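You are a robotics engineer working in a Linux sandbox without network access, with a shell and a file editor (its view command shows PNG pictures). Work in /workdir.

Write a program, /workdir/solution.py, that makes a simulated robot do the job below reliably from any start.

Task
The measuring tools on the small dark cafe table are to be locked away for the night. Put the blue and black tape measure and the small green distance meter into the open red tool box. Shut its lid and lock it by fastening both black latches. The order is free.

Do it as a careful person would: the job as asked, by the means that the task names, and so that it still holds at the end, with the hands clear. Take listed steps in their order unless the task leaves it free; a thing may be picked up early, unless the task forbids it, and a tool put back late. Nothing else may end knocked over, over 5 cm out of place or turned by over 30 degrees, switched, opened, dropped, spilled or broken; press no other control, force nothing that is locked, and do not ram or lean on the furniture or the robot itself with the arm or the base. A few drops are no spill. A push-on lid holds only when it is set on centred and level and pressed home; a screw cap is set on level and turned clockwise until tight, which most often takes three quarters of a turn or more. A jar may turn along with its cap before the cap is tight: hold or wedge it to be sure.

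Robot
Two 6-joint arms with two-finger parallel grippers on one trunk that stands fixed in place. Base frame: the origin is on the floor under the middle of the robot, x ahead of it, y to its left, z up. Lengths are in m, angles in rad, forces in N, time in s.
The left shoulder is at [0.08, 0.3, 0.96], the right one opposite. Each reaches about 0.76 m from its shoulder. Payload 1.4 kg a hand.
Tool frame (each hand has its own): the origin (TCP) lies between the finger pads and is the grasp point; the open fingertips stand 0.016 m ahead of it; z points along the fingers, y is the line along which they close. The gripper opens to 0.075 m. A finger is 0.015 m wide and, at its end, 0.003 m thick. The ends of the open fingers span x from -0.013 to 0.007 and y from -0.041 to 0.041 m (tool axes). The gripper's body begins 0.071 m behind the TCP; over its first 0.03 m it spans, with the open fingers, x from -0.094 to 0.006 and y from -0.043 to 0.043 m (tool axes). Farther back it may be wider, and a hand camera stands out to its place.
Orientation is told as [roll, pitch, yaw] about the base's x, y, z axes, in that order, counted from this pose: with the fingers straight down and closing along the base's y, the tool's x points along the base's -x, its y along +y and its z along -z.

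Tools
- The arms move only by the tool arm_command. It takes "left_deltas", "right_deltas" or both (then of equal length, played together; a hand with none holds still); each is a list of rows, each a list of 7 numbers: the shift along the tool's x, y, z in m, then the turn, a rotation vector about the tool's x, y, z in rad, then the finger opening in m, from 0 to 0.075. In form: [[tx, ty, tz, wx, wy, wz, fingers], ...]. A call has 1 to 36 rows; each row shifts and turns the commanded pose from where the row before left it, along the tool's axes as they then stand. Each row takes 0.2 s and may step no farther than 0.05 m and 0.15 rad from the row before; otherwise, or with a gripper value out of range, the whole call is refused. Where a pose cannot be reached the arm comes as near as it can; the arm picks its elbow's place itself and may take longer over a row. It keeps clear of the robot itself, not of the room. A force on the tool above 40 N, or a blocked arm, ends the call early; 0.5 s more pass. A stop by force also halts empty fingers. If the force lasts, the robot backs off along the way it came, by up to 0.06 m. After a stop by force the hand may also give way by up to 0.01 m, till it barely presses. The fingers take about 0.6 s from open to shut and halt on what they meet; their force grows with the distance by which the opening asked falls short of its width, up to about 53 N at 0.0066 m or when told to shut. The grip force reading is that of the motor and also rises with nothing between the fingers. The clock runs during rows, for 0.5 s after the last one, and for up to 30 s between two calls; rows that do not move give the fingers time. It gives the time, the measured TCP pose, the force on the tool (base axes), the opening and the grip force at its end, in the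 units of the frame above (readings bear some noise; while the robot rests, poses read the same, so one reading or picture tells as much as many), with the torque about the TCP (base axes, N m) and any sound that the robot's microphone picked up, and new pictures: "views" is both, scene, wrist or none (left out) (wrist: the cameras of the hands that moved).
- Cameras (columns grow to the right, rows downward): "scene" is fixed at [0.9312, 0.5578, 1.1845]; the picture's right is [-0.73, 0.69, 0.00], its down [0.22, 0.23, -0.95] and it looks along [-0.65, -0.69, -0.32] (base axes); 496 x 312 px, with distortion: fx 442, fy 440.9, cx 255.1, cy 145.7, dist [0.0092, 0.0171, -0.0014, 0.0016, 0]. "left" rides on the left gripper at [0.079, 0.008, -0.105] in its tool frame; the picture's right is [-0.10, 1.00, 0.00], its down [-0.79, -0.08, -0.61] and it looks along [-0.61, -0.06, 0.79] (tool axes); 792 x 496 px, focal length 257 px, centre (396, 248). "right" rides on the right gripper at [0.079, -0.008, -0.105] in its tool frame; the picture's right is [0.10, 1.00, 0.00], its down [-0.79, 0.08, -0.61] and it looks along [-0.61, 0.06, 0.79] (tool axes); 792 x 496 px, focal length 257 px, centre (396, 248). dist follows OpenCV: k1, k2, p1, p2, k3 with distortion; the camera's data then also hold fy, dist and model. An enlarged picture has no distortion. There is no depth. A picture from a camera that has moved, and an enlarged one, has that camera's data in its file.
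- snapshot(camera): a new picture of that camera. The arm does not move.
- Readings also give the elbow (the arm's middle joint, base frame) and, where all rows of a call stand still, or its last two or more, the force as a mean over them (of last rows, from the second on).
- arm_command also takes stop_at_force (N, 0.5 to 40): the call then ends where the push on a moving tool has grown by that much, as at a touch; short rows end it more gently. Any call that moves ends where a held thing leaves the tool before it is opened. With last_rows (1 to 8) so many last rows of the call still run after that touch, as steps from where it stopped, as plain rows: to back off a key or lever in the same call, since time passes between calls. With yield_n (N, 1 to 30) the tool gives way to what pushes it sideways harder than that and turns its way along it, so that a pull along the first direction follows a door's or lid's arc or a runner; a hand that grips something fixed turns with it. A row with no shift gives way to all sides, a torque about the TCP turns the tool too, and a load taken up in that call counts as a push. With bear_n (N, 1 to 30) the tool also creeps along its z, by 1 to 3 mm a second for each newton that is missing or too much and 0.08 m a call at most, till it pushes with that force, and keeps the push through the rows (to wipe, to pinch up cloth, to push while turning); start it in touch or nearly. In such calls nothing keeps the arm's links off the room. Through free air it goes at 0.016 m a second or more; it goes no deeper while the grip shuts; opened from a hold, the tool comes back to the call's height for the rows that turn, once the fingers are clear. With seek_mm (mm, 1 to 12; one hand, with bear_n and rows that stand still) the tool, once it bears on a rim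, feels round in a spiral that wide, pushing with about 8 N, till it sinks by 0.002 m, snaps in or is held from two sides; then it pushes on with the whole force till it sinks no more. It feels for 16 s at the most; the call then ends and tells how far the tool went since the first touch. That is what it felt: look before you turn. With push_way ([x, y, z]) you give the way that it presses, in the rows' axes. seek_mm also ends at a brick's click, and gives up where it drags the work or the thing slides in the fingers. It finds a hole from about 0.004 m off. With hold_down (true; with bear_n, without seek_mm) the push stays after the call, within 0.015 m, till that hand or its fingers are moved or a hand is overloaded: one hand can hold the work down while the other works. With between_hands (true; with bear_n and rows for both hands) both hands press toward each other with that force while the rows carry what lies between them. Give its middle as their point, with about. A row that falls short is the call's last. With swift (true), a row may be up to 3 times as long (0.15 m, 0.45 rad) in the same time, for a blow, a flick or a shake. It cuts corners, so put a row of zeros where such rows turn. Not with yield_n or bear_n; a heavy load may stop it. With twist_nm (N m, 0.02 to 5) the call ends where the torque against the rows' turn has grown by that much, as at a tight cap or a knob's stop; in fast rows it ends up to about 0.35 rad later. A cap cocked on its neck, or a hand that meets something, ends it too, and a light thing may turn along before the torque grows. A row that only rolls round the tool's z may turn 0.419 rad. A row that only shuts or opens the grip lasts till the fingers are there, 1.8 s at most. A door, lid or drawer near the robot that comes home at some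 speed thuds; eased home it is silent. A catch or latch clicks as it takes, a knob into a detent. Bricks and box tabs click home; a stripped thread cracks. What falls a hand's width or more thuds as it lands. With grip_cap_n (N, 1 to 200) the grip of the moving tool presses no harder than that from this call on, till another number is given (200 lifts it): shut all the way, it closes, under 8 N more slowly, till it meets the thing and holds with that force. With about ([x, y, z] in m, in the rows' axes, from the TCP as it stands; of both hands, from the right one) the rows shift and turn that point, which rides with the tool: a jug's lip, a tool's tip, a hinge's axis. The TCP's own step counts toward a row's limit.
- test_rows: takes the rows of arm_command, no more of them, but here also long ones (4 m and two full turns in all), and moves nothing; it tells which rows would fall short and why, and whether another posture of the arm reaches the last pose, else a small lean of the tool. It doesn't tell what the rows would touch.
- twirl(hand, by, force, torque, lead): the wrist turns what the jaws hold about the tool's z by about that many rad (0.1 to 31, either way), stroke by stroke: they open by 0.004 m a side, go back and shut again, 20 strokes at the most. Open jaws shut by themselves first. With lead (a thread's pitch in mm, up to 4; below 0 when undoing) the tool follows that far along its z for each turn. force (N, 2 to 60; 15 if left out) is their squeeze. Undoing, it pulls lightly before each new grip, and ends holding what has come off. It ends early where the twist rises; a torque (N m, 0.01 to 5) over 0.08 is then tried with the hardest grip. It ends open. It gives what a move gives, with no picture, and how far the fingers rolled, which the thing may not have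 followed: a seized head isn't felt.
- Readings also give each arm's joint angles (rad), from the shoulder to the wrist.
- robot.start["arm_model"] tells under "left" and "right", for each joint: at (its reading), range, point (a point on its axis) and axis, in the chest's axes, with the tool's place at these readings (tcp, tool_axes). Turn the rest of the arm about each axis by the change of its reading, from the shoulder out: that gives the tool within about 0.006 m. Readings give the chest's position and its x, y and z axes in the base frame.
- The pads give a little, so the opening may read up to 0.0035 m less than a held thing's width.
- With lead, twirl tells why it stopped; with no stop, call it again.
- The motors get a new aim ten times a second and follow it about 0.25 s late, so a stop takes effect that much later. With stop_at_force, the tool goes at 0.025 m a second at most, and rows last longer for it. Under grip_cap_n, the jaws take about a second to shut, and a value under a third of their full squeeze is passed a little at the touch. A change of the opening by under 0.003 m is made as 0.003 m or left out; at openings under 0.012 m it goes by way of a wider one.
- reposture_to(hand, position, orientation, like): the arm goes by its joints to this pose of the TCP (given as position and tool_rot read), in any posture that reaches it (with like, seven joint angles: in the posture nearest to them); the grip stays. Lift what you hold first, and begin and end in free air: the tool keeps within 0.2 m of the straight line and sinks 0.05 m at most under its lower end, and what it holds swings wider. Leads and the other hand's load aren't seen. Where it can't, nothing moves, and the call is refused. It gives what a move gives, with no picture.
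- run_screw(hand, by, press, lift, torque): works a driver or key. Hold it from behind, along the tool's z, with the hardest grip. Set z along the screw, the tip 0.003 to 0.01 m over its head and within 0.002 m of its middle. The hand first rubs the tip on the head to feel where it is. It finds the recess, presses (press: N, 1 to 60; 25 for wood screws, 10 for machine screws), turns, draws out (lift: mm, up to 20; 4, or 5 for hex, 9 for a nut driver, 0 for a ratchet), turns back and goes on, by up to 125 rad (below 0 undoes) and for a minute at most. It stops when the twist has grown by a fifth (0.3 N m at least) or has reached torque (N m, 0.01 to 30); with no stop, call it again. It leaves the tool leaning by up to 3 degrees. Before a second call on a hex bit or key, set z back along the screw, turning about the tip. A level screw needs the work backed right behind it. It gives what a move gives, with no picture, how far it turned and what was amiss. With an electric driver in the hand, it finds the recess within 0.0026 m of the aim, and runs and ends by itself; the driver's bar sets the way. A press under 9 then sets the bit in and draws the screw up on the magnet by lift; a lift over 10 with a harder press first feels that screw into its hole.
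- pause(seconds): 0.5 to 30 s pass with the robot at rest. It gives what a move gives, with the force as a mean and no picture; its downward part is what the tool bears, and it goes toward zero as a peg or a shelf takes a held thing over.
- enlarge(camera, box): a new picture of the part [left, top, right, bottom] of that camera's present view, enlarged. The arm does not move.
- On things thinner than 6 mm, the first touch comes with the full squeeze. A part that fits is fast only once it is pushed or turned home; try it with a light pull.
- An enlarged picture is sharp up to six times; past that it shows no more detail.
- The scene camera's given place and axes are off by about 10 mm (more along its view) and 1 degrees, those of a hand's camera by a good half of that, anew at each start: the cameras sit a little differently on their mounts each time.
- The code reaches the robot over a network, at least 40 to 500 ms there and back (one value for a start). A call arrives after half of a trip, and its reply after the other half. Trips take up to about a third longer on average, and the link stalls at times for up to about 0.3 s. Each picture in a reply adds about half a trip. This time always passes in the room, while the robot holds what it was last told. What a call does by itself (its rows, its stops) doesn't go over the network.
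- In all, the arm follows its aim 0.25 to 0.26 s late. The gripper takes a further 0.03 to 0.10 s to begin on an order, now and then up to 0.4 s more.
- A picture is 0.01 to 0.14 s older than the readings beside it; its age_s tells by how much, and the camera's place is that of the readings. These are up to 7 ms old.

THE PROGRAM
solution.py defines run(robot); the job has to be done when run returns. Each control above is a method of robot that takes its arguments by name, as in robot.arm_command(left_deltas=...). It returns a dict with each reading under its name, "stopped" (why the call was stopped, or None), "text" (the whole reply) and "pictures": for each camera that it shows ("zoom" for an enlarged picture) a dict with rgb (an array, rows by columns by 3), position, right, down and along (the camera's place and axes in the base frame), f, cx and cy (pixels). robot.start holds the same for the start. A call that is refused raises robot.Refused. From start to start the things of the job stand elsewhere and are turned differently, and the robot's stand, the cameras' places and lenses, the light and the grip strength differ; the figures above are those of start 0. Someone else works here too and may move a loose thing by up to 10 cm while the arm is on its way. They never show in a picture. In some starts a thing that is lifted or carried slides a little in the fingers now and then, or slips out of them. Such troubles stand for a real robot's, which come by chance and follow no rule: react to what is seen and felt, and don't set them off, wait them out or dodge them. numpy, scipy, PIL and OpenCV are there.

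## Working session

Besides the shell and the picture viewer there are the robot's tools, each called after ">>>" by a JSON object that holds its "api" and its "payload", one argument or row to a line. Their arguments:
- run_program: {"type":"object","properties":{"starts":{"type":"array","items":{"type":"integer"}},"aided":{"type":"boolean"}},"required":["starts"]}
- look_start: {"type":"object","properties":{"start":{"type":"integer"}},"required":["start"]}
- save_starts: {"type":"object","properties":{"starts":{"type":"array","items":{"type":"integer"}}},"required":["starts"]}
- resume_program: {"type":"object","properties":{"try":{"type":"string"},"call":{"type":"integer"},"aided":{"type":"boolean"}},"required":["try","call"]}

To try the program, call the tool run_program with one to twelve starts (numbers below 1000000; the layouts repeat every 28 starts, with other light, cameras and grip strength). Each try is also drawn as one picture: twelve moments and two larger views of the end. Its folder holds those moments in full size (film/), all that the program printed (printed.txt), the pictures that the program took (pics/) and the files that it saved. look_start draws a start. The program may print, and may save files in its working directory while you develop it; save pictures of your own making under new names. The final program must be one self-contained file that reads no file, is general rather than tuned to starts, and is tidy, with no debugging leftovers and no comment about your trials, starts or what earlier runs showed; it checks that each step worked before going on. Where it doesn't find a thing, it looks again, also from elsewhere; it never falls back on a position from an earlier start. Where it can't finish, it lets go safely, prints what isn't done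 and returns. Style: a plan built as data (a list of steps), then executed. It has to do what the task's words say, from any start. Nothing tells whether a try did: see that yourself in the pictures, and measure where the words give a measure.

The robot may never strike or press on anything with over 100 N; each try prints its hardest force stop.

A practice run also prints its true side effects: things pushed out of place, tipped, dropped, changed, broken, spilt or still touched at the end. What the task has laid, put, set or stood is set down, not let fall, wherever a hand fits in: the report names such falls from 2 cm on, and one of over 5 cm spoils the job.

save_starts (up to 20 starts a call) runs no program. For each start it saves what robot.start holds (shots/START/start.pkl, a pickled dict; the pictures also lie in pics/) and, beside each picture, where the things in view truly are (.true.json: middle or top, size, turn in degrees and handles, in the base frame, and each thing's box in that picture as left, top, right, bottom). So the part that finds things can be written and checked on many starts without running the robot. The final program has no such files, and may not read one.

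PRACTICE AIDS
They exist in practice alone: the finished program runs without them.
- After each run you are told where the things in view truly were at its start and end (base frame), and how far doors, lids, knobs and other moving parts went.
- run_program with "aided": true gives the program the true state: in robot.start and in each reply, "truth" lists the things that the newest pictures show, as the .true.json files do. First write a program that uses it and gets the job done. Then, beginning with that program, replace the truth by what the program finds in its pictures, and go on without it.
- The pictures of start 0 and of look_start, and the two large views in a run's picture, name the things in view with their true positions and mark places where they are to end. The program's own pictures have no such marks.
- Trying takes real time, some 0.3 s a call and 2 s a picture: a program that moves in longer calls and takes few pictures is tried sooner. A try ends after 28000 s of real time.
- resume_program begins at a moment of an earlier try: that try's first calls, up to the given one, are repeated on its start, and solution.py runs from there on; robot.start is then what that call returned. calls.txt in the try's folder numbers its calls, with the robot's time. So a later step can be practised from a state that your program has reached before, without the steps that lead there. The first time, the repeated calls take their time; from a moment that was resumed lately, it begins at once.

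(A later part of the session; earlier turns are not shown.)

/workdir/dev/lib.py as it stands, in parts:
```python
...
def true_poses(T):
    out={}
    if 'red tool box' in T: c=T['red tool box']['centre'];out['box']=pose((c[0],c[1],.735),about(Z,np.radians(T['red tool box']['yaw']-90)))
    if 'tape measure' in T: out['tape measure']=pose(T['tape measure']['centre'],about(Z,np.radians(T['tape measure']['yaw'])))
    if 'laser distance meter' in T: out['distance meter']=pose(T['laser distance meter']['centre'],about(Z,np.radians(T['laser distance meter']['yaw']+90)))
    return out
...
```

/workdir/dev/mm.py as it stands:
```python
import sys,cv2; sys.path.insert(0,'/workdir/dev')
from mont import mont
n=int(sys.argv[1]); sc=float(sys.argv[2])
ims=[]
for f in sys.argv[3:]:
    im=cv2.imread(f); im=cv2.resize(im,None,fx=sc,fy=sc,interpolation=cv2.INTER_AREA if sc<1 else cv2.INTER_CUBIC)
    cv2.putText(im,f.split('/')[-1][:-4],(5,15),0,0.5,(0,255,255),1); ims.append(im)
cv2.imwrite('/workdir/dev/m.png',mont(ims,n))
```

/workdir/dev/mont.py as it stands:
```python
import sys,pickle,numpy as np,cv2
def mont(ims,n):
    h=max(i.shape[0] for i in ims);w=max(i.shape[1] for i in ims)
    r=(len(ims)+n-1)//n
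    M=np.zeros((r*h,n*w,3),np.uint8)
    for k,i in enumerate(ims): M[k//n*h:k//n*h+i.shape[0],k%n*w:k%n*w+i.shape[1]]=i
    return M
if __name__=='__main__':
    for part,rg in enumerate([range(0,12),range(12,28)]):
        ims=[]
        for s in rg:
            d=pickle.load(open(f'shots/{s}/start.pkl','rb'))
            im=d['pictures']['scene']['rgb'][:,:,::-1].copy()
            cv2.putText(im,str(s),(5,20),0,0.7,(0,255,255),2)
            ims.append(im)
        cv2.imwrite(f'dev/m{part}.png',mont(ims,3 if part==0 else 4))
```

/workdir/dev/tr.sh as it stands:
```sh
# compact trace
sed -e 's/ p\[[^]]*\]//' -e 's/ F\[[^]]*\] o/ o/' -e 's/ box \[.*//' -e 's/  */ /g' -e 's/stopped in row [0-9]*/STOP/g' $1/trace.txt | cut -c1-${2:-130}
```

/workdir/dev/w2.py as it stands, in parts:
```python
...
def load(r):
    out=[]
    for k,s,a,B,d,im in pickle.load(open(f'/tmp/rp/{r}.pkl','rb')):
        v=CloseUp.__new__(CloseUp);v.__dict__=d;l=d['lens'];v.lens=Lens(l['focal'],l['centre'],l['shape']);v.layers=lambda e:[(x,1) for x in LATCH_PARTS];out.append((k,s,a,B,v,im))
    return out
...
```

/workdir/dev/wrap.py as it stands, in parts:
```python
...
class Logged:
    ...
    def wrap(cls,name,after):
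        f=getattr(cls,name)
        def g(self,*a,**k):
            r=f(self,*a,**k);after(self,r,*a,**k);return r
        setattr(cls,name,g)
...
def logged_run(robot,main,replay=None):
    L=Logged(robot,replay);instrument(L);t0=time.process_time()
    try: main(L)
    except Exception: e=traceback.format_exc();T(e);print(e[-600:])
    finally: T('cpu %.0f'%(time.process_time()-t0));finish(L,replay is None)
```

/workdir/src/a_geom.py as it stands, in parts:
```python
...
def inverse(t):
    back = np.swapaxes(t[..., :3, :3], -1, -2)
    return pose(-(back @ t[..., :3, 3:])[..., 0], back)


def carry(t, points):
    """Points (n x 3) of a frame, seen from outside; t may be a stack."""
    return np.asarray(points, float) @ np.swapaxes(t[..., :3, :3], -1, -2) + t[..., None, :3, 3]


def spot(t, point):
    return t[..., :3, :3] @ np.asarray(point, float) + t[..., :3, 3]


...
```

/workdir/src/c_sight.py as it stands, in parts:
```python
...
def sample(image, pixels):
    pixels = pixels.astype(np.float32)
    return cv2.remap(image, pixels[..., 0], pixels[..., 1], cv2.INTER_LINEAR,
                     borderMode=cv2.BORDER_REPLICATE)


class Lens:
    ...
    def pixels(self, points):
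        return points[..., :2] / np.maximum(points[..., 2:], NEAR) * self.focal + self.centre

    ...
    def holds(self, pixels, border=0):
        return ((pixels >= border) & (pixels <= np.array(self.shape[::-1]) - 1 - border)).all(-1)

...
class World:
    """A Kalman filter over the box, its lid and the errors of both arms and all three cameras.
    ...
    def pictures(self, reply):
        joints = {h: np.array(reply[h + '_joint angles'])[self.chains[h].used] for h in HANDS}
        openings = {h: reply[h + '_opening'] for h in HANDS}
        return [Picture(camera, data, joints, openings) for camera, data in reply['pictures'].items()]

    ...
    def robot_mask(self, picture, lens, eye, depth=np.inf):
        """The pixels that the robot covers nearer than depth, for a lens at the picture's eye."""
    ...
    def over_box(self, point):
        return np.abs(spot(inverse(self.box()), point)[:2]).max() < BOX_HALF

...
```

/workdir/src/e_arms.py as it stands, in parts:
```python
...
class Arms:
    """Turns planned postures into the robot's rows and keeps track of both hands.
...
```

>>> {"api": "run_program", "payload": {
  "starts": [6,8,10,11,12,13,14,15],
  "aided": true
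}}

```text
start 6: the program ran to its end; ended at 249 s after 108 calls; force stops 0; side effects: none; picture: runs/016_start6/film.png
truly, at the start (base frame, m): tape measure middle [0.345, 0.036, 0.768], turned 120.0 degrees; laser distance meter middle [0.301, 0.152, 0.749], turned -16.0 degrees; red tool box lid middle [0.58, -0.198, 1.009], turned to 78.0 degrees (shut 0.0, open 100.0); red tool box first latch middle [0.442, 0.042, 0.863], turned to 80.0 degrees (shut 0.0, open 80.0); red tool box second latch middle [0.34, -0.06, 0.863], turned to 80.0 degrees (shut 0.0, open 80.0); work glove middle [0.579, 0.265, 0.764]; measure key middle [0.296, 0.138, 0.768], slid to -0.0 (shut 0.0, open 0.004); red tool box middle [0.495, -0.113, 0.81], turned -135.0 degrees; work glove middle [0.657, 0.344, 0.764]; chipboard offcut middle [0.697, 0.244, 0.743], turned 137.0 degrees; open screw box middle [0.68, 0.128, 0.809], turned 135.0 degrees; open screw box middle [0.784, 0.207, 0.804], turned -130.0 degrees
truly, at the end (base frame, m): tape measure middle [0.493, -0.177, 0.774], turned 116.0 degrees; laser distance meter middle [0.498, -0.08, 0.755], turned 138.0 degrees; red tool box lid middle [0.495, -0.113, 0.911], turned to -0.0 degrees (shut 0.0, open 100.0); red tool box first latch middle [0.455, 0.029, 0.885], turned to 0.0 degrees (shut 0.0, open 80.0); red tool box second latch middle [0.353, -0.073, 0.885], turned to 0.0 degrees (shut 0.0, open 80.0); black flask middle [0.472, -0.745, 1.015], turned 135.0 degrees; red tool box middle [0.495, -0.113, 0.81], turned -135.0 degrees; work glove middle [0.579, 0.265, 0.764]
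truly, parts that move: red tool box lid turns from 0 (shut) to 100 (open) degrees: 78 at the start, -0 to 78 on the way, -0 at the end; red tool box first latch turns from 0 (shut) to 80 (open) degrees: 80 at the start, -0 to 80 on the way, 0 at the end; red tool box second latch turns from 0 (shut) to 80 (open) degrees: 80 at the start, -0 to 80 on the way, 0 at the end; measure key slides from 0 (shut) to 4 (open) mm: -0 at the start, -0 to -0 on the way, -0 at the end
Both tools are in the box, its lid is shut and both latches are fastened.

start 8: the program ran to its end; ended at 258 s after 107 calls; force stops 0; side effects: none; picture: runs/016_start8/film.png
truly, at the start (base frame, m): tape measure middle [0.338, 0.038, 0.768], turned -159.0 degrees; laser distance meter middle [0.301, 0.132, 0.749], turned -20.0 degrees; red tool box lid middle [0.58, -0.127, 1.009], turned to 78.0 degrees (shut 0.0, open 100.0); red tool box first latch middle [0.442, 0.113, 0.863], turned to 80.0 degrees (shut 0.0, open 80.0); red tool box second latch middle [0.34, 0.011, 0.863], turned to 80.0 degrees (shut 0.0, open 80.0); work glove middle [0.579, 0.335, 0.764]; measure key middle [0.296, 0.117, 0.768], slid to -0.0 (shut 0.0, open 0.004); red tool box middle [0.495, -0.042, 0.81], turned -135.0 degrees; work glove middle [0.657, 0.415, 0.764]; open screw box middle [0.68, 0.199, 0.809], turned 135.0 degrees; chipboard offcut middle [0.697, 0.315, 0.743], turned 137.0 degrees; masking tape roll middle [0.771, -0.361, 0.924], turned 135.0 degrees; open screw box middle [0.784, 0.277, 0.804], turned -130.0 degrees; crumpled cloth middle [0.688, -0.559, 0.902], turned 165.0 degrees; black flask middle [0.472, -0.674, 1.015], turned 135.0 degrees
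truly, at the end (base frame, m): laser distance meter middle [0.502, -0.102, 0.755], turned -14.0 degrees; red tool box lid middle [0.496, -0.044, 0.911], turned to -0.0 degrees (shut 0.0, open 100.0); red tool box first latch middle [0.455, 0.097, 0.885], turned to 0.0 degrees (shut 0.0, open 80.0); red tool box second latch middle [0.354, -0.006, 0.885], turned to 0.0 degrees (shut 0.0, open 80.0); black flask middle [0.472, -0.674, 1.015], turned 135.0 degrees; work glove middle [0.579, 0.335, 0.764]
truly, parts that move: red tool box lid turns from 0 (shut) to 100 (open) degrees: 78 at the start, -0 to 78 on the way, -0 at the end; red tool box first latch turns from 0 (shut) to 80 (open) degrees: 80 at the start, 0 to 80 on the way, 0 at the end; red tool box second latch turns from 0 (shut) to 80 (open) degrees: 80 at the start, -0 to 80 on the way, 0 at the end; measure key slides from 0 (shut) to 4 (open) mm: -0 at the start, -0 to -0 on the way, -0 at the end
shut the lid: no free way for the arm
Both tools are in the box, its lid is shut and both latches are fastened.

start 10: the program ran to its end; ended at 251 s after 105 calls; force stops 0; side effects: none; picture: runs/016_start10/film.png
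truly, at the start (base frame, m): tape measure middle [0.316, -0.008, 0.768], turned 27.0 degrees; laser distance meter middle [0.347, 0.177, 0.749], turned 24.0 degrees; red tool box lid middle [0.615, -0.162, 1.009], turned to 78.0 degrees (shut 0.0, open 100.0); red tool box first latch middle [0.477, 0.077, 0.863], turned to 80.0 degrees (shut 0.0, open 80.0); red tool box second latch middle [0.375, -0.024, 0.863], turned to 80.0 degrees (shut 0.0, open 80.0); measure key middle [0.353, 0.164, 0.768], slid to -0.0 (shut 0.0, open 0.004); work glove middle [0.614, 0.3, 0.764]; red tool box middle [0.53, -0.078, 0.81], turned -135.0 degrees; work glove middle [0.692, 0.379, 0.764]; open screw box middle [0.715, 0.164, 0.809], turned 135.0 degrees; chipboard offcut middle [0.732, 0.279, 0.743], turned 137.0 degrees; masking tape roll middle [0.806, -0.396, 0.888], turned 135.0 degrees; masking tape roll middle [0.806, -0.396, 0.924], turned 135.0 degrees; open screw box middle [0.82, 0.242, 0.804], turned -130.0 degrees; black flask middle [0.507, -0.709, 1.015], turned 135.0 degrees; crumpled cloth middle [0.723, -0.595, 0.902], turned 165.0 degrees
truly, at the end (base frame, m): tape measure middle [0.549, -0.017, 0.774], turned 41.0 degrees; laser distance meter middle [0.529, -0.112, 0.755], turned -45.0 degrees; red tool box lid middle [0.53, -0.077, 0.911], turned to -0.0 degrees (shut 0.0, open 100.0); red tool box first latch middle [0.49, 0.064, 0.885], turned to 0.0 degrees (shut 0.0, open 80.0); red tool box second latch middle [0.389, -0.038, 0.885], turned to 0.0 degrees (shut 0.0, open 80.0); black flask middle [0.507, -0.709, 1.015], turned 135.0 degrees
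truly, parts that move: red tool box lid turns from 0 (shut) to 100 (open) degrees: 78 at the start, -0 to 78 on the way, -0 at the end; red tool box first latch turns from 0 (shut) to 80 (open) degrees: 80 at the start, -0 to 80 on the way, 0 at the end; red tool box second latch turns from 0 (shut) to 80 (open) degrees: 80 at the start, -0 to 80 on the way, 0 at the end; measure key slides from 0 (shut) to 4 (open) mm: -0 at the start, -0 to -0 on the way, -0 at the end
Both tools are in the box, its lid is shut and both latches are fastened.

start 11: the program ran to its end; ended at 241 s after 110 calls; force stops 0; side effects: none; picture: runs/016_start11/film.png
truly, at the start (base frame, m): tape measure middle [0.349, 0.063, 0.768], turned 114.0 degrees; laser distance meter middle [0.422, 0.158, 0.749], turned -62.0 degrees; red tool box lid middle [0.615, -0.162, 1.009], turned to 78.0 degrees (shut 0.0, open 100.0); red tool box first latch middle [0.477, 0.077, 0.863], turned to 80.0 degrees (shut 0.0, open 80.0); red tool box second latch middle [0.375, -0.024, 0.863], turned to 80.0 degrees (shut 0.0, open 80.0); measure key middle [0.409, 0.151, 0.768], slid to -0.0 (shut 0.0, open 0.004); work glove middle [0.614, 0.3, 0.764]; red tool box middle [0.53, -0.078, 0.81], turned -135.0 degrees; work glove middle [0.692, 0.379, 0.764]; open screw box middle [0.715, 0.164, 0.809], turned 135.0 degrees; chipboard offcut middle [0.732, 0.279, 0.743], turned 137.0 degrees; open screw box middle [0.82, 0.242, 0.804], turned -130.0 degrees; black flask middle [0.507, -0.709, 1.015], turned 135.0 degrees; crumpled cloth middle [0.723, -0.595, 0.902], turned 165.0 degrees
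truly, at the end (base frame, m): tape measure middle [0.606, -0.069, 0.774], turned 152.0 degrees; red tool box lid middle [0.53, -0.077, 0.911], turned to -0.0 degrees (shut 0.0, open 100.0); red tool box first latch middle [0.49, 0.064, 0.885], turned to 0.0 degrees (shut 0.0, open 80.0); red tool box second latch middle [0.389, -0.038, 0.885], turned to 0.1 degrees (shut 0.0, open 80.0); black flask middle [0.507, -0.709, 1.015], turned 135.0 degrees
truly, parts that move: red tool box lid turns from 0 (shut) to 100 (open) degrees: 78 at the start, -0 to 78 on the way, -0 at the end; red tool box first latch turns from 0 (shut) to 80 (open) degrees: 80 at the start, -0 to 80 on the way, 0 at the end; red tool box second latch turns from 0 (shut) to 80 (open) degrees: 80 at the start, 0.1 to 80 on the way, 0.1 at the end; measure key slides from 0 (shut) to 4 (open) mm: -0 at the start, -0 to -0 on the way, -0 at the end
Both tools are in the box, its lid is shut and both latches are fastened.

start 12: the program ran to its end; ended at 247 s after 103 calls; force stops 0; side effects: none; picture: runs/016_start12/film.png
truly, at the start (base frame, m): tape measure middle [0.372, 0.067, 0.768], turned -116.0 degrees; laser distance meter middle [0.34, 0.177, 0.749], turned 161.0 degrees; red tool box lid middle [0.58, -0.198, 1.009], turned to 78.0 degrees (shut 0.0, open 100.0); red tool box first latch middle [0.442, 0.042, 0.863], turned to 80.0 degrees (shut 0.0, open 80.0); red tool box second latch middle [0.34, -0.06, 0.863], turned to 80.0 degrees (shut 0.0, open 80.0); measure key middle [0.345, 0.192, 0.768], slid to -0.0 (shut 0.0, open 0.004); work glove middle [0.579, 0.265, 0.764]; red tool box middle [0.495, -0.113, 0.81], turned -135.0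 degrees; work glove middle [0.657, 0.344, 0.764]; chipboard offcut middle [0.697, 0.244, 0.743], turned 137.0 degrees; open screw box middle [0.68, 0.128, 0.809], turned 135.0 degrees; open screw box middle [0.784, 0.207, 0.804], turned -130.0 degrees
truly, at the end (base frame, m): tape measure middle [0.492, -0.069, 0.774], turned 42.0 degrees; red tool box lid middle [0.495, -0.113, 0.911], turned to -0.0 degrees (shut 0.0, open 100.0); red tool box first latch middle [0.455, 0.029, 0.885], turned to 0.0 degrees (shut 0.0, open 80.0); red tool box second latch middle [0.353, -0.073, 0.885], turned to 0.0 degrees (shut 0.0, open 80.0); black flask middle [0.472, -0.745, 1.015], turned 135.0 degrees; red tool box middle [0.495, -0.113, 0.81], turned -135.0 degrees
truly, parts that move: red tool box lid turns from 0 (shut) to 100 (open) degrees: 78 at the start, -0 to 78 on the way, -0 at the end; red tool box first latch turns from 0 (shut) to 80 (open) degrees: 80 at the start, -0 to 80 on the way, 0 at the end; red tool box second latch turns from 0 (shut) to 80 (open) degrees: 80 at the start, -0 to 80 on the way, 0 at the end; measure key slides from 0 (shut) to 4 (open) mm: -0 at the start, -0 to -0 on the way, -0 at the end
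Both tools are in the box, its lid is shut and both latches are fastened.

start 13: the program ran to its end; ended at 272 s after 124 calls; force stops 0; side effects: none; picture: runs/016_start13/film.png
truly, at the start (base frame, m): tape measure middle [0.391, 0.036, 0.768], turned -4.0 degrees; laser distance meter middle [0.353, 0.128, 0.749], turned -52.0 degrees; red tool box lid middle [0.615, -0.162, 1.009], turned to 78.0 degrees (shut 0.0, open 100.0); red tool box first latch middle [0.477, 0.077, 0.863], turned to 80.0 degrees (shut 0.0, open 80.0); red tool box second latch middle [0.375, -0.024, 0.863], turned to 80.0 degrees (shut 0.0, open 80.0); measure key middle [0.341, 0.119, 0.768], slid to -0.0 (shut 0.0, open 0.004); work glove middle [0.614, 0.3, 0.764]; red tool box middle [0.53, -0.078, 0.81], turned -135.0 degrees; work glove middle [0.692, 0.379, 0.764]; open screw box middle [0.715, 0.164, 0.809], turned 135.0 degrees; chipboard offcut middle [0.732, 0.279, 0.743], turned 137.0 degrees; masking tape roll middle [0.806, -0.396, 0.888], turned 135.0 degrees; masking tape roll middle [0.806, -0.396, 0.924], turned 135.0 degrees; open screw box middle [0.82, 0.242, 0.804], turned -130.0 degrees; black flask middle [0.507, -0.709, 1.015], turned 135.0 degrees; crumpled cloth middle [0.723, -0.595, 0.902], turned 165.0 degrees
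truly, at the end (base frame, m): tape measure middle [0.542, -0.013, 0.774], turned -126.0 degrees; laser distance meter middle [0.586, -0.074, 0.755], turned 116.0 degrees; red tool box lid middle [0.53, -0.077, 0.911], turned to -0.0 degrees (shut 0.0, open 100.0); red tool box first latch middle [0.49, 0.064, 0.885], turned to 0.0 degrees (shut 0.0, open 80.0); red tool box second latch middle [0.389, -0.038, 0.885], turned to 0.1 degrees (shut 0.0, open 80.0); black flask middle [0.507, -0.709, 1.015], turned 135.0 degrees
truly, parts that move: red tool box lid turns from 0 (shut) to 100 (open) degrees: 78 at the start, -0 to 78 on the way, -0 at the end; red tool box first latch turns from 0 (shut) to 80 (open) degrees: 80 at the start, -0 to 80 on the way, 0 at the end; red tool box second latch turns from 0 (shut) to 80 (open) degrees: 80 at the start, 0.1 to 80 on the way, 0.1 at the end; measure key slides from 0 (shut) to 4 (open) mm: -0 at the start, -0 to -0 on the way, -0 at the end
Both tools are in the box, its lid is shut and both latches are fastened.

start 14: the program ran to its end; ended at 266 s after 93 calls; force stops 0; side effects: none; picture: runs/016_start14/film.png
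truly, at the start (base frame, m): tape measure middle [0.248, 0.096, 0.768], turned 165.0 degrees; laser distance meter middle [0.369, 0.143, 0.749], turned 141.0 degrees; red tool box lid middle [0.615, -0.162, 1.009], turned to 78.0 degrees (shut 0.0, open 100.0); red tool box first latch middle [0.477, 0.077, 0.863], turned to 80.0 degrees (shut 0.0, open 80.0); red tool box second latch middle [0.375, -0.024, 0.863], turned to 80.0 degrees (shut 0.0, open 80.0); measure key middle [0.379, 0.155, 0.768], slid to -0.0 (shut 0.0, open 0.004); work glove middle [0.614, 0.3, 0.764]; red tool box middle [0.53, -0.078, 0.81], turned -135.0 degrees; work glove middle [0.692, 0.379, 0.764]; open screw box middle [0.715, 0.164, 0.809], turned 135.0 degrees; chipboard offcut middle [0.732, 0.279, 0.743], turned 137.0 degrees; masking tape roll middle [0.806, -0.396, 0.888], turned 135.0 degrees; masking tape roll middle [0.806, -0.396, 0.924], turned 135.0 degrees; open screw box middle [0.82, 0.242, 0.804], turned -130.0 degrees; black flask middle [0.507, -0.709, 1.015], turned 135.0 degrees; crumpled cloth middle [0.723, -0.595, 0.902], turned 165.0 degrees
truly, at the end (base frame, m): tape measure middle [0.248, 0.096, 0.768], turned 165.0 degrees; laser distance meter middle [0.542, -0.035, 0.755], turned -32.0 degrees; red tool box lid middle [0.615, -0.162, 1.009], turned to 78.0 degrees (shut 0.0, open 100.0); red tool box first latch middle [0.477, 0.077, 0.863], turned to 80.0 degrees (shut 0.0, open 80.0); red tool box second latch middle [0.375, -0.024, 0.863], turned to 80.0 degrees (shut 0.0, open 80.0); black flask middle [0.507, -0.709, 1.015], turned 135.0 degrees
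truly, parts that move: red tool box lid turns from 0 (shut) to 100 (open) degrees: 78 at the start, 78 to 78 on the way, 78 at the end; red tool box first latch turns from 0 (shut) to 80 (open) degrees: 80 at the start, 80 to 80 on the way, 80 at the end; red tool box second latch turns from 0 (shut) to 80 (open) degrees: 80 at the start, 80 to 80 on the way, 80 at the end; measure key slides from 0 (shut) to 4 (open) mm: -0 at the start, -0 to -0 on the way, -0 at the end
put the tape measure into the box: the tape measure is no longer where it was
put the tape measure into the box: the tape measure is no longer where it was
put the tape measure into the box: the tape measure is no longer where it was
put the tape measure into the box: the tape measure is no longer where it was
put the tape measure into the box: no hand fits round the tape measure
put the tape measure into the box: no hand fits round the tape measure
put the tape measure into the box: no hand fits round the tape measure
put the tape measure into the box: no hand fits round the tape measure
put the tape measure into the box: no hand fits round the tape measure
put the tape measure into the box: no hand fits round the tape measure
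Not done: put the tape measure into the box; shut the lid; fasten the first latch; fasten the second latch; draw the hands back

start 15: the program ran to its end; ended at 321 s after 133 calls; force stops 0; side effects: none; picture: runs/016_start15/film.png
truly, at the start (base frame, m): tape measure middle [0.253, 0.11, 0.768], turned 16.0 degrees; laser distance meter middle [0.402, 0.12, 0.749], turned -110.0 degrees; red tool box lid middle [0.615, -0.162, 1.009], turned to 78.0 degrees (shut 0.0, open 100.0); red tool box first latch middle [0.477, 0.077, 0.863], turned to 80.0 degrees (shut 0.0, open 80.0); red tool box second latch middle [0.375, -0.024, 0.863], turned to 80.0 degrees (shut 0.0, open 80.0); measure key middle [0.388, 0.125, 0.768], slid to -0.0 (shut 0.0, open 0.004); work glove middle [0.614, 0.3, 0.764]; red tool box middle [0.53, -0.078, 0.81], turned -135.0 degrees; work glove middle [0.692, 0.379, 0.764]; open screw box middle [0.715, 0.164, 0.809], turned 135.0 degrees; chipboard offcut middle [0.732, 0.279, 0.743], turned 137.0 degrees; masking tape roll middle [0.806, -0.396, 0.888], turned 135.0 degrees; masking tape roll middle [0.806, -0.396, 0.924], turned 135.0 degrees; open screw box middle [0.82, 0.242, 0.804], turned -130.0 degrees; black flask middle [0.507, -0.709, 1.015], turned 135.0 degrees; crumpled cloth middle [0.723, -0.595, 0.902], turned 165.0 degrees
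truly, at the end (base frame, m): tape measure middle [0.58, -0.05, 0.774], turned 24.0 degrees; laser distance meter middle [0.531, -0.14, 0.755], turned -149.0 degrees; red tool box lid middle [0.53, -0.077, 0.911], turned to -0.0 degrees (shut 0.0, open 100.0); red tool box first latch middle [0.49, 0.064, 0.885], turned to 0.0 degrees (shut 0.0, open 80.0); red tool box second latch middle [0.389, -0.038, 0.885], turned to 0.0 degrees (shut 0.0, open 80.0); black flask middle [0.507, -0.709, 1.015], turned 135.0 degrees
truly, parts that move: red tool box lid turns from 0 (shut) to 100 (open) degrees: 78 at the start, -0 to 78 on the way, -0 at the end; red tool box first latch turns from 0 (shut) to 80 (open) degrees: 80 at the start, 0 to 80 on the way, 0 at the end; red tool box second latch turns from 0 (shut) to 80 (open) degrees: 80 at the start, -0 to 80 on the way, 0 at the end; measure key slides from 0 (shut) to 4 (open) mm: -0 at the start, -0 to -0 on the way, -0 at the end
put the tape measure into the box: the right arm stopped: the tape measure slipped out
Both tools are in the box, its lid is shut and both latches are fastened.
```

```bash
cd /workdir && python3 dev/sm.py 016 | cut -c1-200
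```

```text
016_start6 calls 108 cpu 34 lllrrr tr0.33l sh1.15 tr0.60r pa0.57 | latch -2.5/0.1 -2.3/0.0 1.9/0.0 4.6/0.1 -0.6/0.0 1.5/0.0 | maxe 8.0
016_start8 calls 107 cpu 45 lllrrr tr0.31l sh1.17 tr0.76l pa0.30 | latch 14.2/12.9 -3.7/0.1 2.1/0.1 3.7/0.1 4.8/0.0 2.1/0.0 | maxe 11.0
     #47 MOVED tape measure [-6. 6. -1.] -2
     #59 PRINT shut the lid: no free way for the arm
016_start10 calls 105 cpu 41 lllrrr tr0.28l sh1.08 tr0.72l pa0.63 | latch 12.3/12.3 -2.1/0.0 1.4/0.0 0.5/0.1 1.9/0.0 1.9/0.0 | maxe 10.0
016_start11 calls 110 cpu 38 lllrrRr tr0.52r sh0.89 tr0.62l pa0.58 | latch -2.3/0.1 -3.6/0.0 1.8/0.0 16.6/13.3 0.9/0.1 1.7/0.1 | maxe 14.0
     #22 confirm d right True [ 0.81 1541.21] at [249. -91. 15.] up2 err [-4. 4. 1.] 7
     #26 confirm t right True [ 0.77 342.48] at [230. 41. 34.] up2 err [-8. -5. -3.] 3
016_start12 calls 103 cpu 33 lllrrr tr0.34l sh1.15 tr0.53l pa0.45 | latch 20.4/14.3 -2.9/0.0 2.1/0.0 4.6/0.1 4.2/0.0 2.2/0.0 | maxe 7.0
016_start13 calls 124 cpu 47 lllrrr tr0.35l sh1.51 tr1.08l> st0.08 tr0.49l pa0.47 | latch -3.1/0.1 -3.3/0.0 1.9/0.0 18.5/15.2 2.3/0.1 2.3/0.1 | maxe 11.0
     #34 confirm t left True [ 0.79 466.6 ] at [178. 20. 34.] up2 err [-1. -3. 1.] -7
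     #34 confirm t left True [ 0.78 467.09] at [178. 21. 34.] up2 err [-1. -3. 1.] -7
     #36 confirm t left True [ 0.79 466.36] at [178. 21. 34.] up2 err [-1. -3. 1.] -7
     #36 confirm t left True [ 0.79 471.56] at [178. 20. 34.] up2 err [-2. -2. 1.] -7
016_start14 calls 93 cpu 94 lllrrr tr0.33l sh1.24 tr0.53r tr0.52r tr0.52r tr0.51r tr11.36l> tr11.15l> tr11.10l> tr11.10l> tr11.09l> tr11.11l> | latch  | maxe 3.0
     #37 PRINT put the tape measure into the box: the tape measure is no longer where it was
     #46 discover t right True [0. 0.] at [322. 77. 33.] up2 err [-0. -0. 0.] 0
     #48 PRINT put the tape measure into the box: the tape measure is no longer where it was
     #57 discover t right True [0. 0.] at [323. 77. 33.] up2 err [-0. -0. 0.] 2
     #59 PRINT put the tape measure into the box: the tape measure is no longer where it was
     #76 discover t left True [ 0.43 90.28] at [360. 100. 33.] up2 err [-43. 10. 0.] 6
     #79 PRINT put the tape measure into the box: the tape measure is no longer where it was
     #86 discover t right True [ 0.68 1749.52] at [ 50. -293. 33.] up2 err [455. 67. 0.] -35
     #86 PRINT put the tape measure into the box: no hand fits round the tape measure
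     #87 PRINT put the tape measure into the box: no hand fits round the tape measure
016_start15 calls 133 cpu 65 lllrrrrrr tr0.32r sh1.16 tr0.24l sh1.10 tr0.92r pa0.64 | latch 27.0/21.2 -3.7/0.1 2.3/0.1 6.5/0.1 5.6/0.0 2.4/0.0 | maxe 11.0
     #25 MOVED tape measure [ 50. -9. -28.] 13
     #26 t67 r n17 F[1.2 1.4 0.9] o0.0 stopped in row 5 (right hand): the held thing left the tool; the commanded pose is now the measured one stopped in row 5 (right hand): t
     #26 PRINT put the tape measure into the box: the right arm stopped: the tape measure slipped out
     #39 discover t right True [ 0.5 175.06] at [286. 30. 33.] up2 err [-2. 5. 0.] -14
```

```bash
cd /workdir && sh dev/tr.sh runs/016_start14 110 | sed -n '/^#30 /,/^#49 /p' | grep -v "^#.* n[0-9]"; sh dev/tr.sh runs/016_start14 110 | sed -n '/^#74 /,/^#87 /p' | grep -v "^#.* n[0-9]"; o=runs/016_start14/ov;  python3 dev/mm.py 3 0.66 $o/03[2-9]*.jpg $o/04[0-8]*.jpg | head -0; sed -n 100,150p src/b_solid.py
```

```text
#31 look right True [131. 0.82 1.03]
 confirm t right None [131. 0.82 1.03] at [320. 74. 33.] up2 err [ 3. -0. 0.] -0
#33 look right True [121. 0.93 4.9 ]
 confirm t right None [121. 0.93 4.9 ] at [319. 72. 33.] up2 err [5. 1. 0.] -0
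#35 look right True [29. 0.86 0.37]
 confirm t right False [ 0.54 787.9 ] at [320. 71. 33.] up2 err [6. 2. 0.] -0
 discover t right False [ 0.64 90.06] at [320. 71. 33.] up2 err [6. 2. 0.] -0
#37 look right True [157. 0.98 1.75]
 confirm t right False [ 0.67 1335.47] at [320. 71. 33.] up2 err [5. 2. 0.] -0
 discover t right False [ 0.44 1914.05] at [320. 71. 33.] up2 err [5. 2. 0.] -0
PRINT put the tape measure into the box: the tape measure is no longer where it was
#38 look scene True [63. 0.95 0.14]
#39 look right True [157. 0.98 0.81]
 discover t right False [ 0.44 1915.12] None
#40 look scene True [63. 0.95 0.04]
 discover t scene False [ 0.73 131.49] None
#42 look right True [102. 0.92 1.94]
 discover t right False [102. 0.92 1.94] None
#44 look right True [102. 0.83 2.51]
 discover t right False [ 0.24 1656.84] None
#46 look right True [65. 1. 0.42]
 discover t right True [0. 0.] at [322. 77. 33.] up2 err [-0. -0. 0.] 0
 plan_transfer 0.52 tape measure right 0.02 pitch 0.30 None
#48 look right True [152. 0.95 5.07]
 confirm t right False [ 0.68 1358.84] at [323. 77. 33.] up2 err [-1. -0. 0.] 0
 discover t right False [ 0.45 2001.52] at [323. 77. 33.] up2 err [-1. -0. 0.] 0
PRINT put the tape measure into the box: the tape measure is no longer where it was
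#49 look scene True [70. 0.81 0.1 ]
#76 look left True [141. 0.96 0.97]
 discover t left True [ 0.43 90.28] at [360. 100. 33.] up2 err [-43. 10. 0.] 6
 plan_transfer 0.51 tape measure right 0.06 pitch 0.45 None
#79 look right True [136. 0.99 0.7 ]
 confirm t right False [ 0.41 1244.21] at [360. 100. 33.] up2 err [-43. 10. 0.] 6
 discover t right False [ 0.39 1971.58] at [360. 100. 33.] up2 err [-43. 10. 0.] 6
PRINT put the tape measure into the box: the tape measure is no longer where it was
#80 look scene True [57. 0.95 0. ]
#81 look right True [136. 1. 0.51]
 discover t right False [ 0.39 1987.61] None
#82 look scene True [57. 0.95 0.01]
 discover t scene False [ 0.73 124.29] None
#84 look right True [118. 1. 1.74]
 discover t right False [118. 1. 1.74] None
#86 look right True [69. 0.93 1.2 ]
 discover t right True [ 0.68 1749.52] at [ 50. -293. 33.] up2 err [455. 67. 0.] -35
 plan_transfer 11.36 tape measure left 10.58 pitch -0.60 right
PRINT put the tape measure into the box: no hand fits round the tape measure
#87 look scene True [88. 0.97 2.28]
    Its frame lies in its middle, with x along its length and z up as it stands. Each patch is
    (solid, coloured or not, outward direction, distance of its plane from the middle).
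    """

    def __init__(self, name, colour, half, knob, body, coloured, patches, rests):
        self.name, self.colour, self.half, self.knob = name, colour, np.array(half), knob
        self.body, self.coloured, self.patches, self.rests = body, coloured, patches, rests
        self.least_area = 1200 if coloured else 330
        self.hull, self.pose = plain_block(-self.half, self.half), None

    def resting(self, floor, rest, x, y, heading):
        """Its poses when it lies on a level floor on one of its sides."""
        height = floor + np.abs(rest[2]) @ self.half
        return pose(np.stack(np.broadcast_arrays(x, y, height), -1), about(Z, heading) @ rest)

    def layers(self, eye):
        """Its solids from back to front as seen from the eye, and whether each is coloured."""
        behind = [patch[:2] for patch in self.patches if eye @ patch[2] <= patch[3] and patch[1]]
        before = [patch[:2] for patch in self.patches if eye @ patch[2] > patch[3]]
        return behind + [(self.body, self.coloured)] + before


def tape_measure():
    """A dark case that stands on edge, with a labelled blue disc on each side and a blue button."""
    foot = [(x, y, -0.0335) for x in (-0.034, 0.034) for y in (-0.014, 0.014)]
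    case = Solid(np.vstack([wheel(0.034, -0.013, 0.013), wheel(0.032, -0.016, 0.016), foot]))
    patches = []
    for s in (-1, 1):
        patches.append((Solid(wheel(0.0275, s * 0.016, s * 0.0175)), True, s * Y, 0.012))
        label = plain_block((-0.014, s * 0.017, -0.008), (0.014, s * 0.0175, 0.008))
        patches.append((label, False, s * Y, 0.04))
    shoulder = pose((0.022, 0, 0.028), about(Y, 0.45) @ about(X, np.pi / 2))
    patches.append((Solid(carry(shoulder, wheel(0.009, -0.001, 0.001))), True, shoulder[:3, 1], 0.015))
    return Thing('tape measure', 'blue', (0.036, 0.0175, 0.0335), 0.0, case, False, patches,
                 [np.eye(3), about(X, np.pi / 2), about(X, -np.pi / 2)])


def distance_meter():
    """A green block with a display, a label and a key on its top."""
    half = np.array([0.0575, 0.025, 0.014])
    patches = [(plain_block((x0, -width, 0.0139), (x1, width, top)), False, Z, 0.014)
               for x0, x1, width, top in ((-0.0425, -0.018, 0.02, 0.0141), (0.0255, 0.0365, 0.015, 0.0141),
                                          (0.004, 0.025, 0.0095, 0.023))]
    return Thing('distance meter', 'green', half, 0.01, rounded_block(-half, half, 0.008), True, patches,
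                 [np.eye(3), about(X, np.pi), about(X, np.pi / 2), about(X, -np.pi / 2)])
```

View /workdir/dev/m.png

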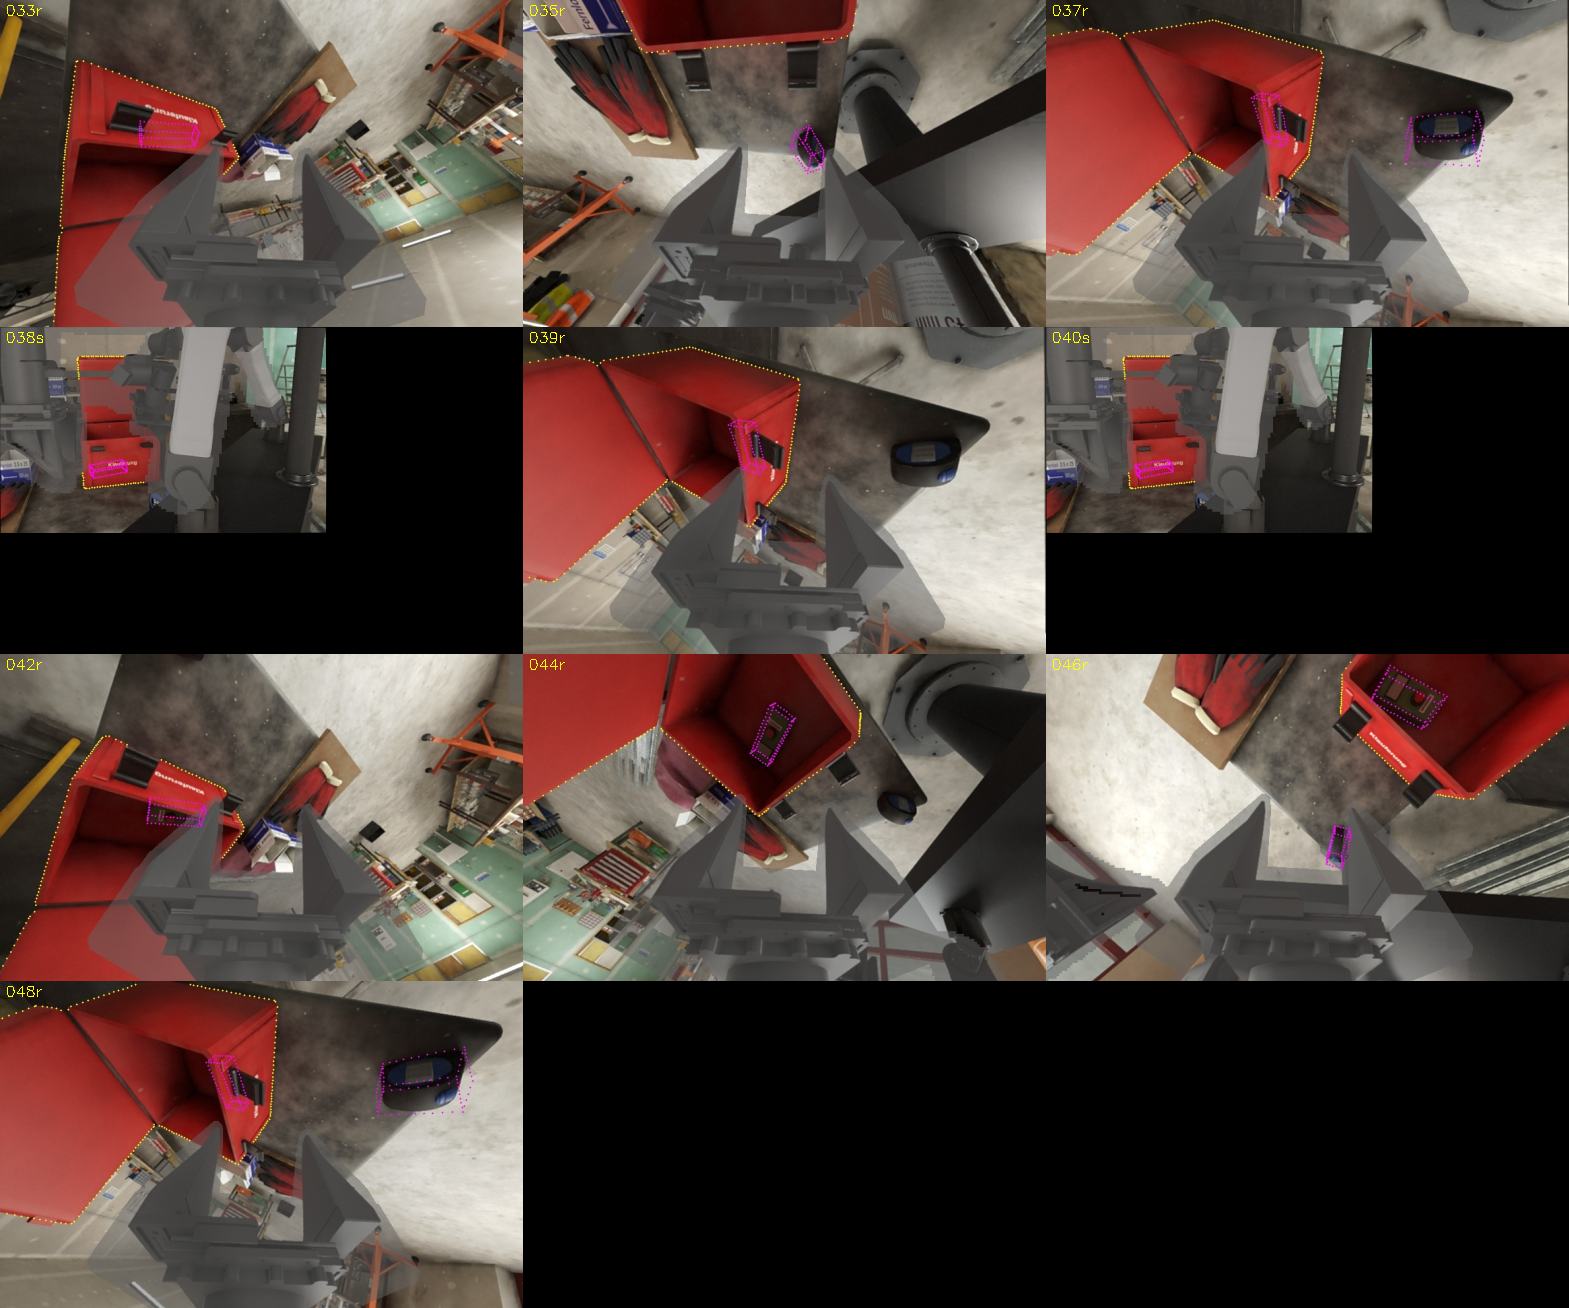

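```bash
cd /workdir/dev && export OMP_NUM_THREADS=1 OPENBLAS_NUM_THREADS=1 && cat > rp.py <<'EOF'
# replay runs with the present code; store pictures with the filter's state and the truth
from lib import *
import os
exec(open('/workdir/dev/wrap.py').read());os.makedirs('/tmp/rp',exist_ok=True);os.chdir('/tmp/rp')
r=sys.argv[1];log=pickle.load(open(f'/workdir/runs/{r}/log.pkl','rb'))
_look=Arms.look;OUT=[]
def look(A,cam):
    p=_look(A,cam);W=A.world
    OUT.append(dict(cam=cam,reply={k:v for k,v in A.reply.items() if k!='pictures'},rgb=p.rgb,eye=p.eye,told=p.told,f=p.lens.focal,c=p.lens.centre,state=W.state.copy(),spread=W.spread.copy(),fitted=p.fitted,truth=dict(A.robot._truth),k=len(A.robot._log)-1,poses=[t.pose for t in W.things],latches=dict(W.latches),held={h:l and l.thing.name for h,l in A.loads.items()}));return p
Arms.look=look
try: logged_run(None,run,log)
except SystemExit as e: print(e)
pickle.dump(({k:v for k,v in log[0][2].items()},OUT),open(f'/tmp/rp/{r}.pkl','wb'));print(r,len(OUT),len(log))
EOF
ls ../runs | grep 016_ | xargs -P2 -n1 python3 rp.py 2>&1 | grep -E "^016|replay|Error"
```

```text
016_start11 28 111
016_start10 26 106
016_start12 26 104
016_start13 33 125
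016_start15 36 134
016_start14 46 94
016_start6 27 109
016_start8 28 108
```

```bash
cd /workdir/dev && cat > ld.py <<'EOF'
from lib import *
def frames(r):
    """yield (world as at that picture, picture, true poses in the world's frame, record)"""
    S,OUT=pickle.load(open(f'/tmp/rp/{r}.pkl','rb'));W=World(S)
    for o in OUT:
        t=o['told'];d=dict(rgb=o['rgb'],f=o['f'],cx=o['c'][0]+.5,cy=o['c'][1]+.5,position=t[:3,3],right=t[:3,0],down=t[:3,1],along=t[:3,2])
        p=W.pictures({**o['reply'],'pictures':{o['cam']:d}})[0];p.eye=o['eye'];p.fitted=o['fitted']
        W.state,W.spread,W.latches=o['state'].copy(),o['spread'].copy(),o['latches']
        for th,ps in zip(W.things,o['poses']): th.pose=ps
        TP=true_poses(o['truth']);TP={k:W.box()@inverse(TP['box'])@v for k,v in TP.items()}
        yield W,p,TP,o
RUNS=sorted(f.split('/')[-1][:-4] for f in glob.glob('/tmp/rp/0*_start*.pkl') if f.split('/')[-1]>'016')
EOF
cat > y1.py <<'EOF'
from ld import *
ims={1:[],-1:[]}
for r in RUNS:
    for W,p,TP,o in frames(r):
        T=TP.get('tape measure')
        if T is None or o['cam']=='scene' or any(o['held'].values()) or W.over_box(T[:3,3]) or abs(T[2,3]-W.box()[2,3]-.033)>.004: continue
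        e=spot(inverse(T),p.eye[:3,3]);s=int(np.sign(e[1]));d=np.linalg.norm(e)
        if abs(e[1])/d<.42 or d>.33: continue
        x,z=np.meshgrid(np.linspace(-.04,.04,200),np.linspace(.04,-.04,200));P=np.stack([x,0*x+s*.0175,z],-1)
        px=p.lens.pixels(carry(inverse(p.eye)@T,P));m=W.robot_mask(p,p.lens,p.eye)
        if not p.lens.holds(px).all() or sample(m,px).mean()>.05: continue
        im=(255*(sample(p.rgb,px)[:,:,::-1]/255.)**.7).astype(np.uint8)
        for k in range(25,200,25): im[k,::6]=255;im[::6,k]=255
        cv2.putText(im,f"{r[9:]}:{o['k']}{o['cam'][0]} {s}",(2,12),0,.4,(0,255,255));ims[s].append((d/abs(e[1])*d,im))
print({k:len(v) for k,v in ims.items()})
rows=[[i for _,i in sorted(v,key=lambda a:a[0])[:8]] for v in ims.values()]
cv2.imwrite('m.png',np.vstack([np.hstack(r+[0*r[0]]*(8-len(r))) for r in rows]))
EOF
python3 y1.py
```

```text
{1: 13, -1: 3}
```

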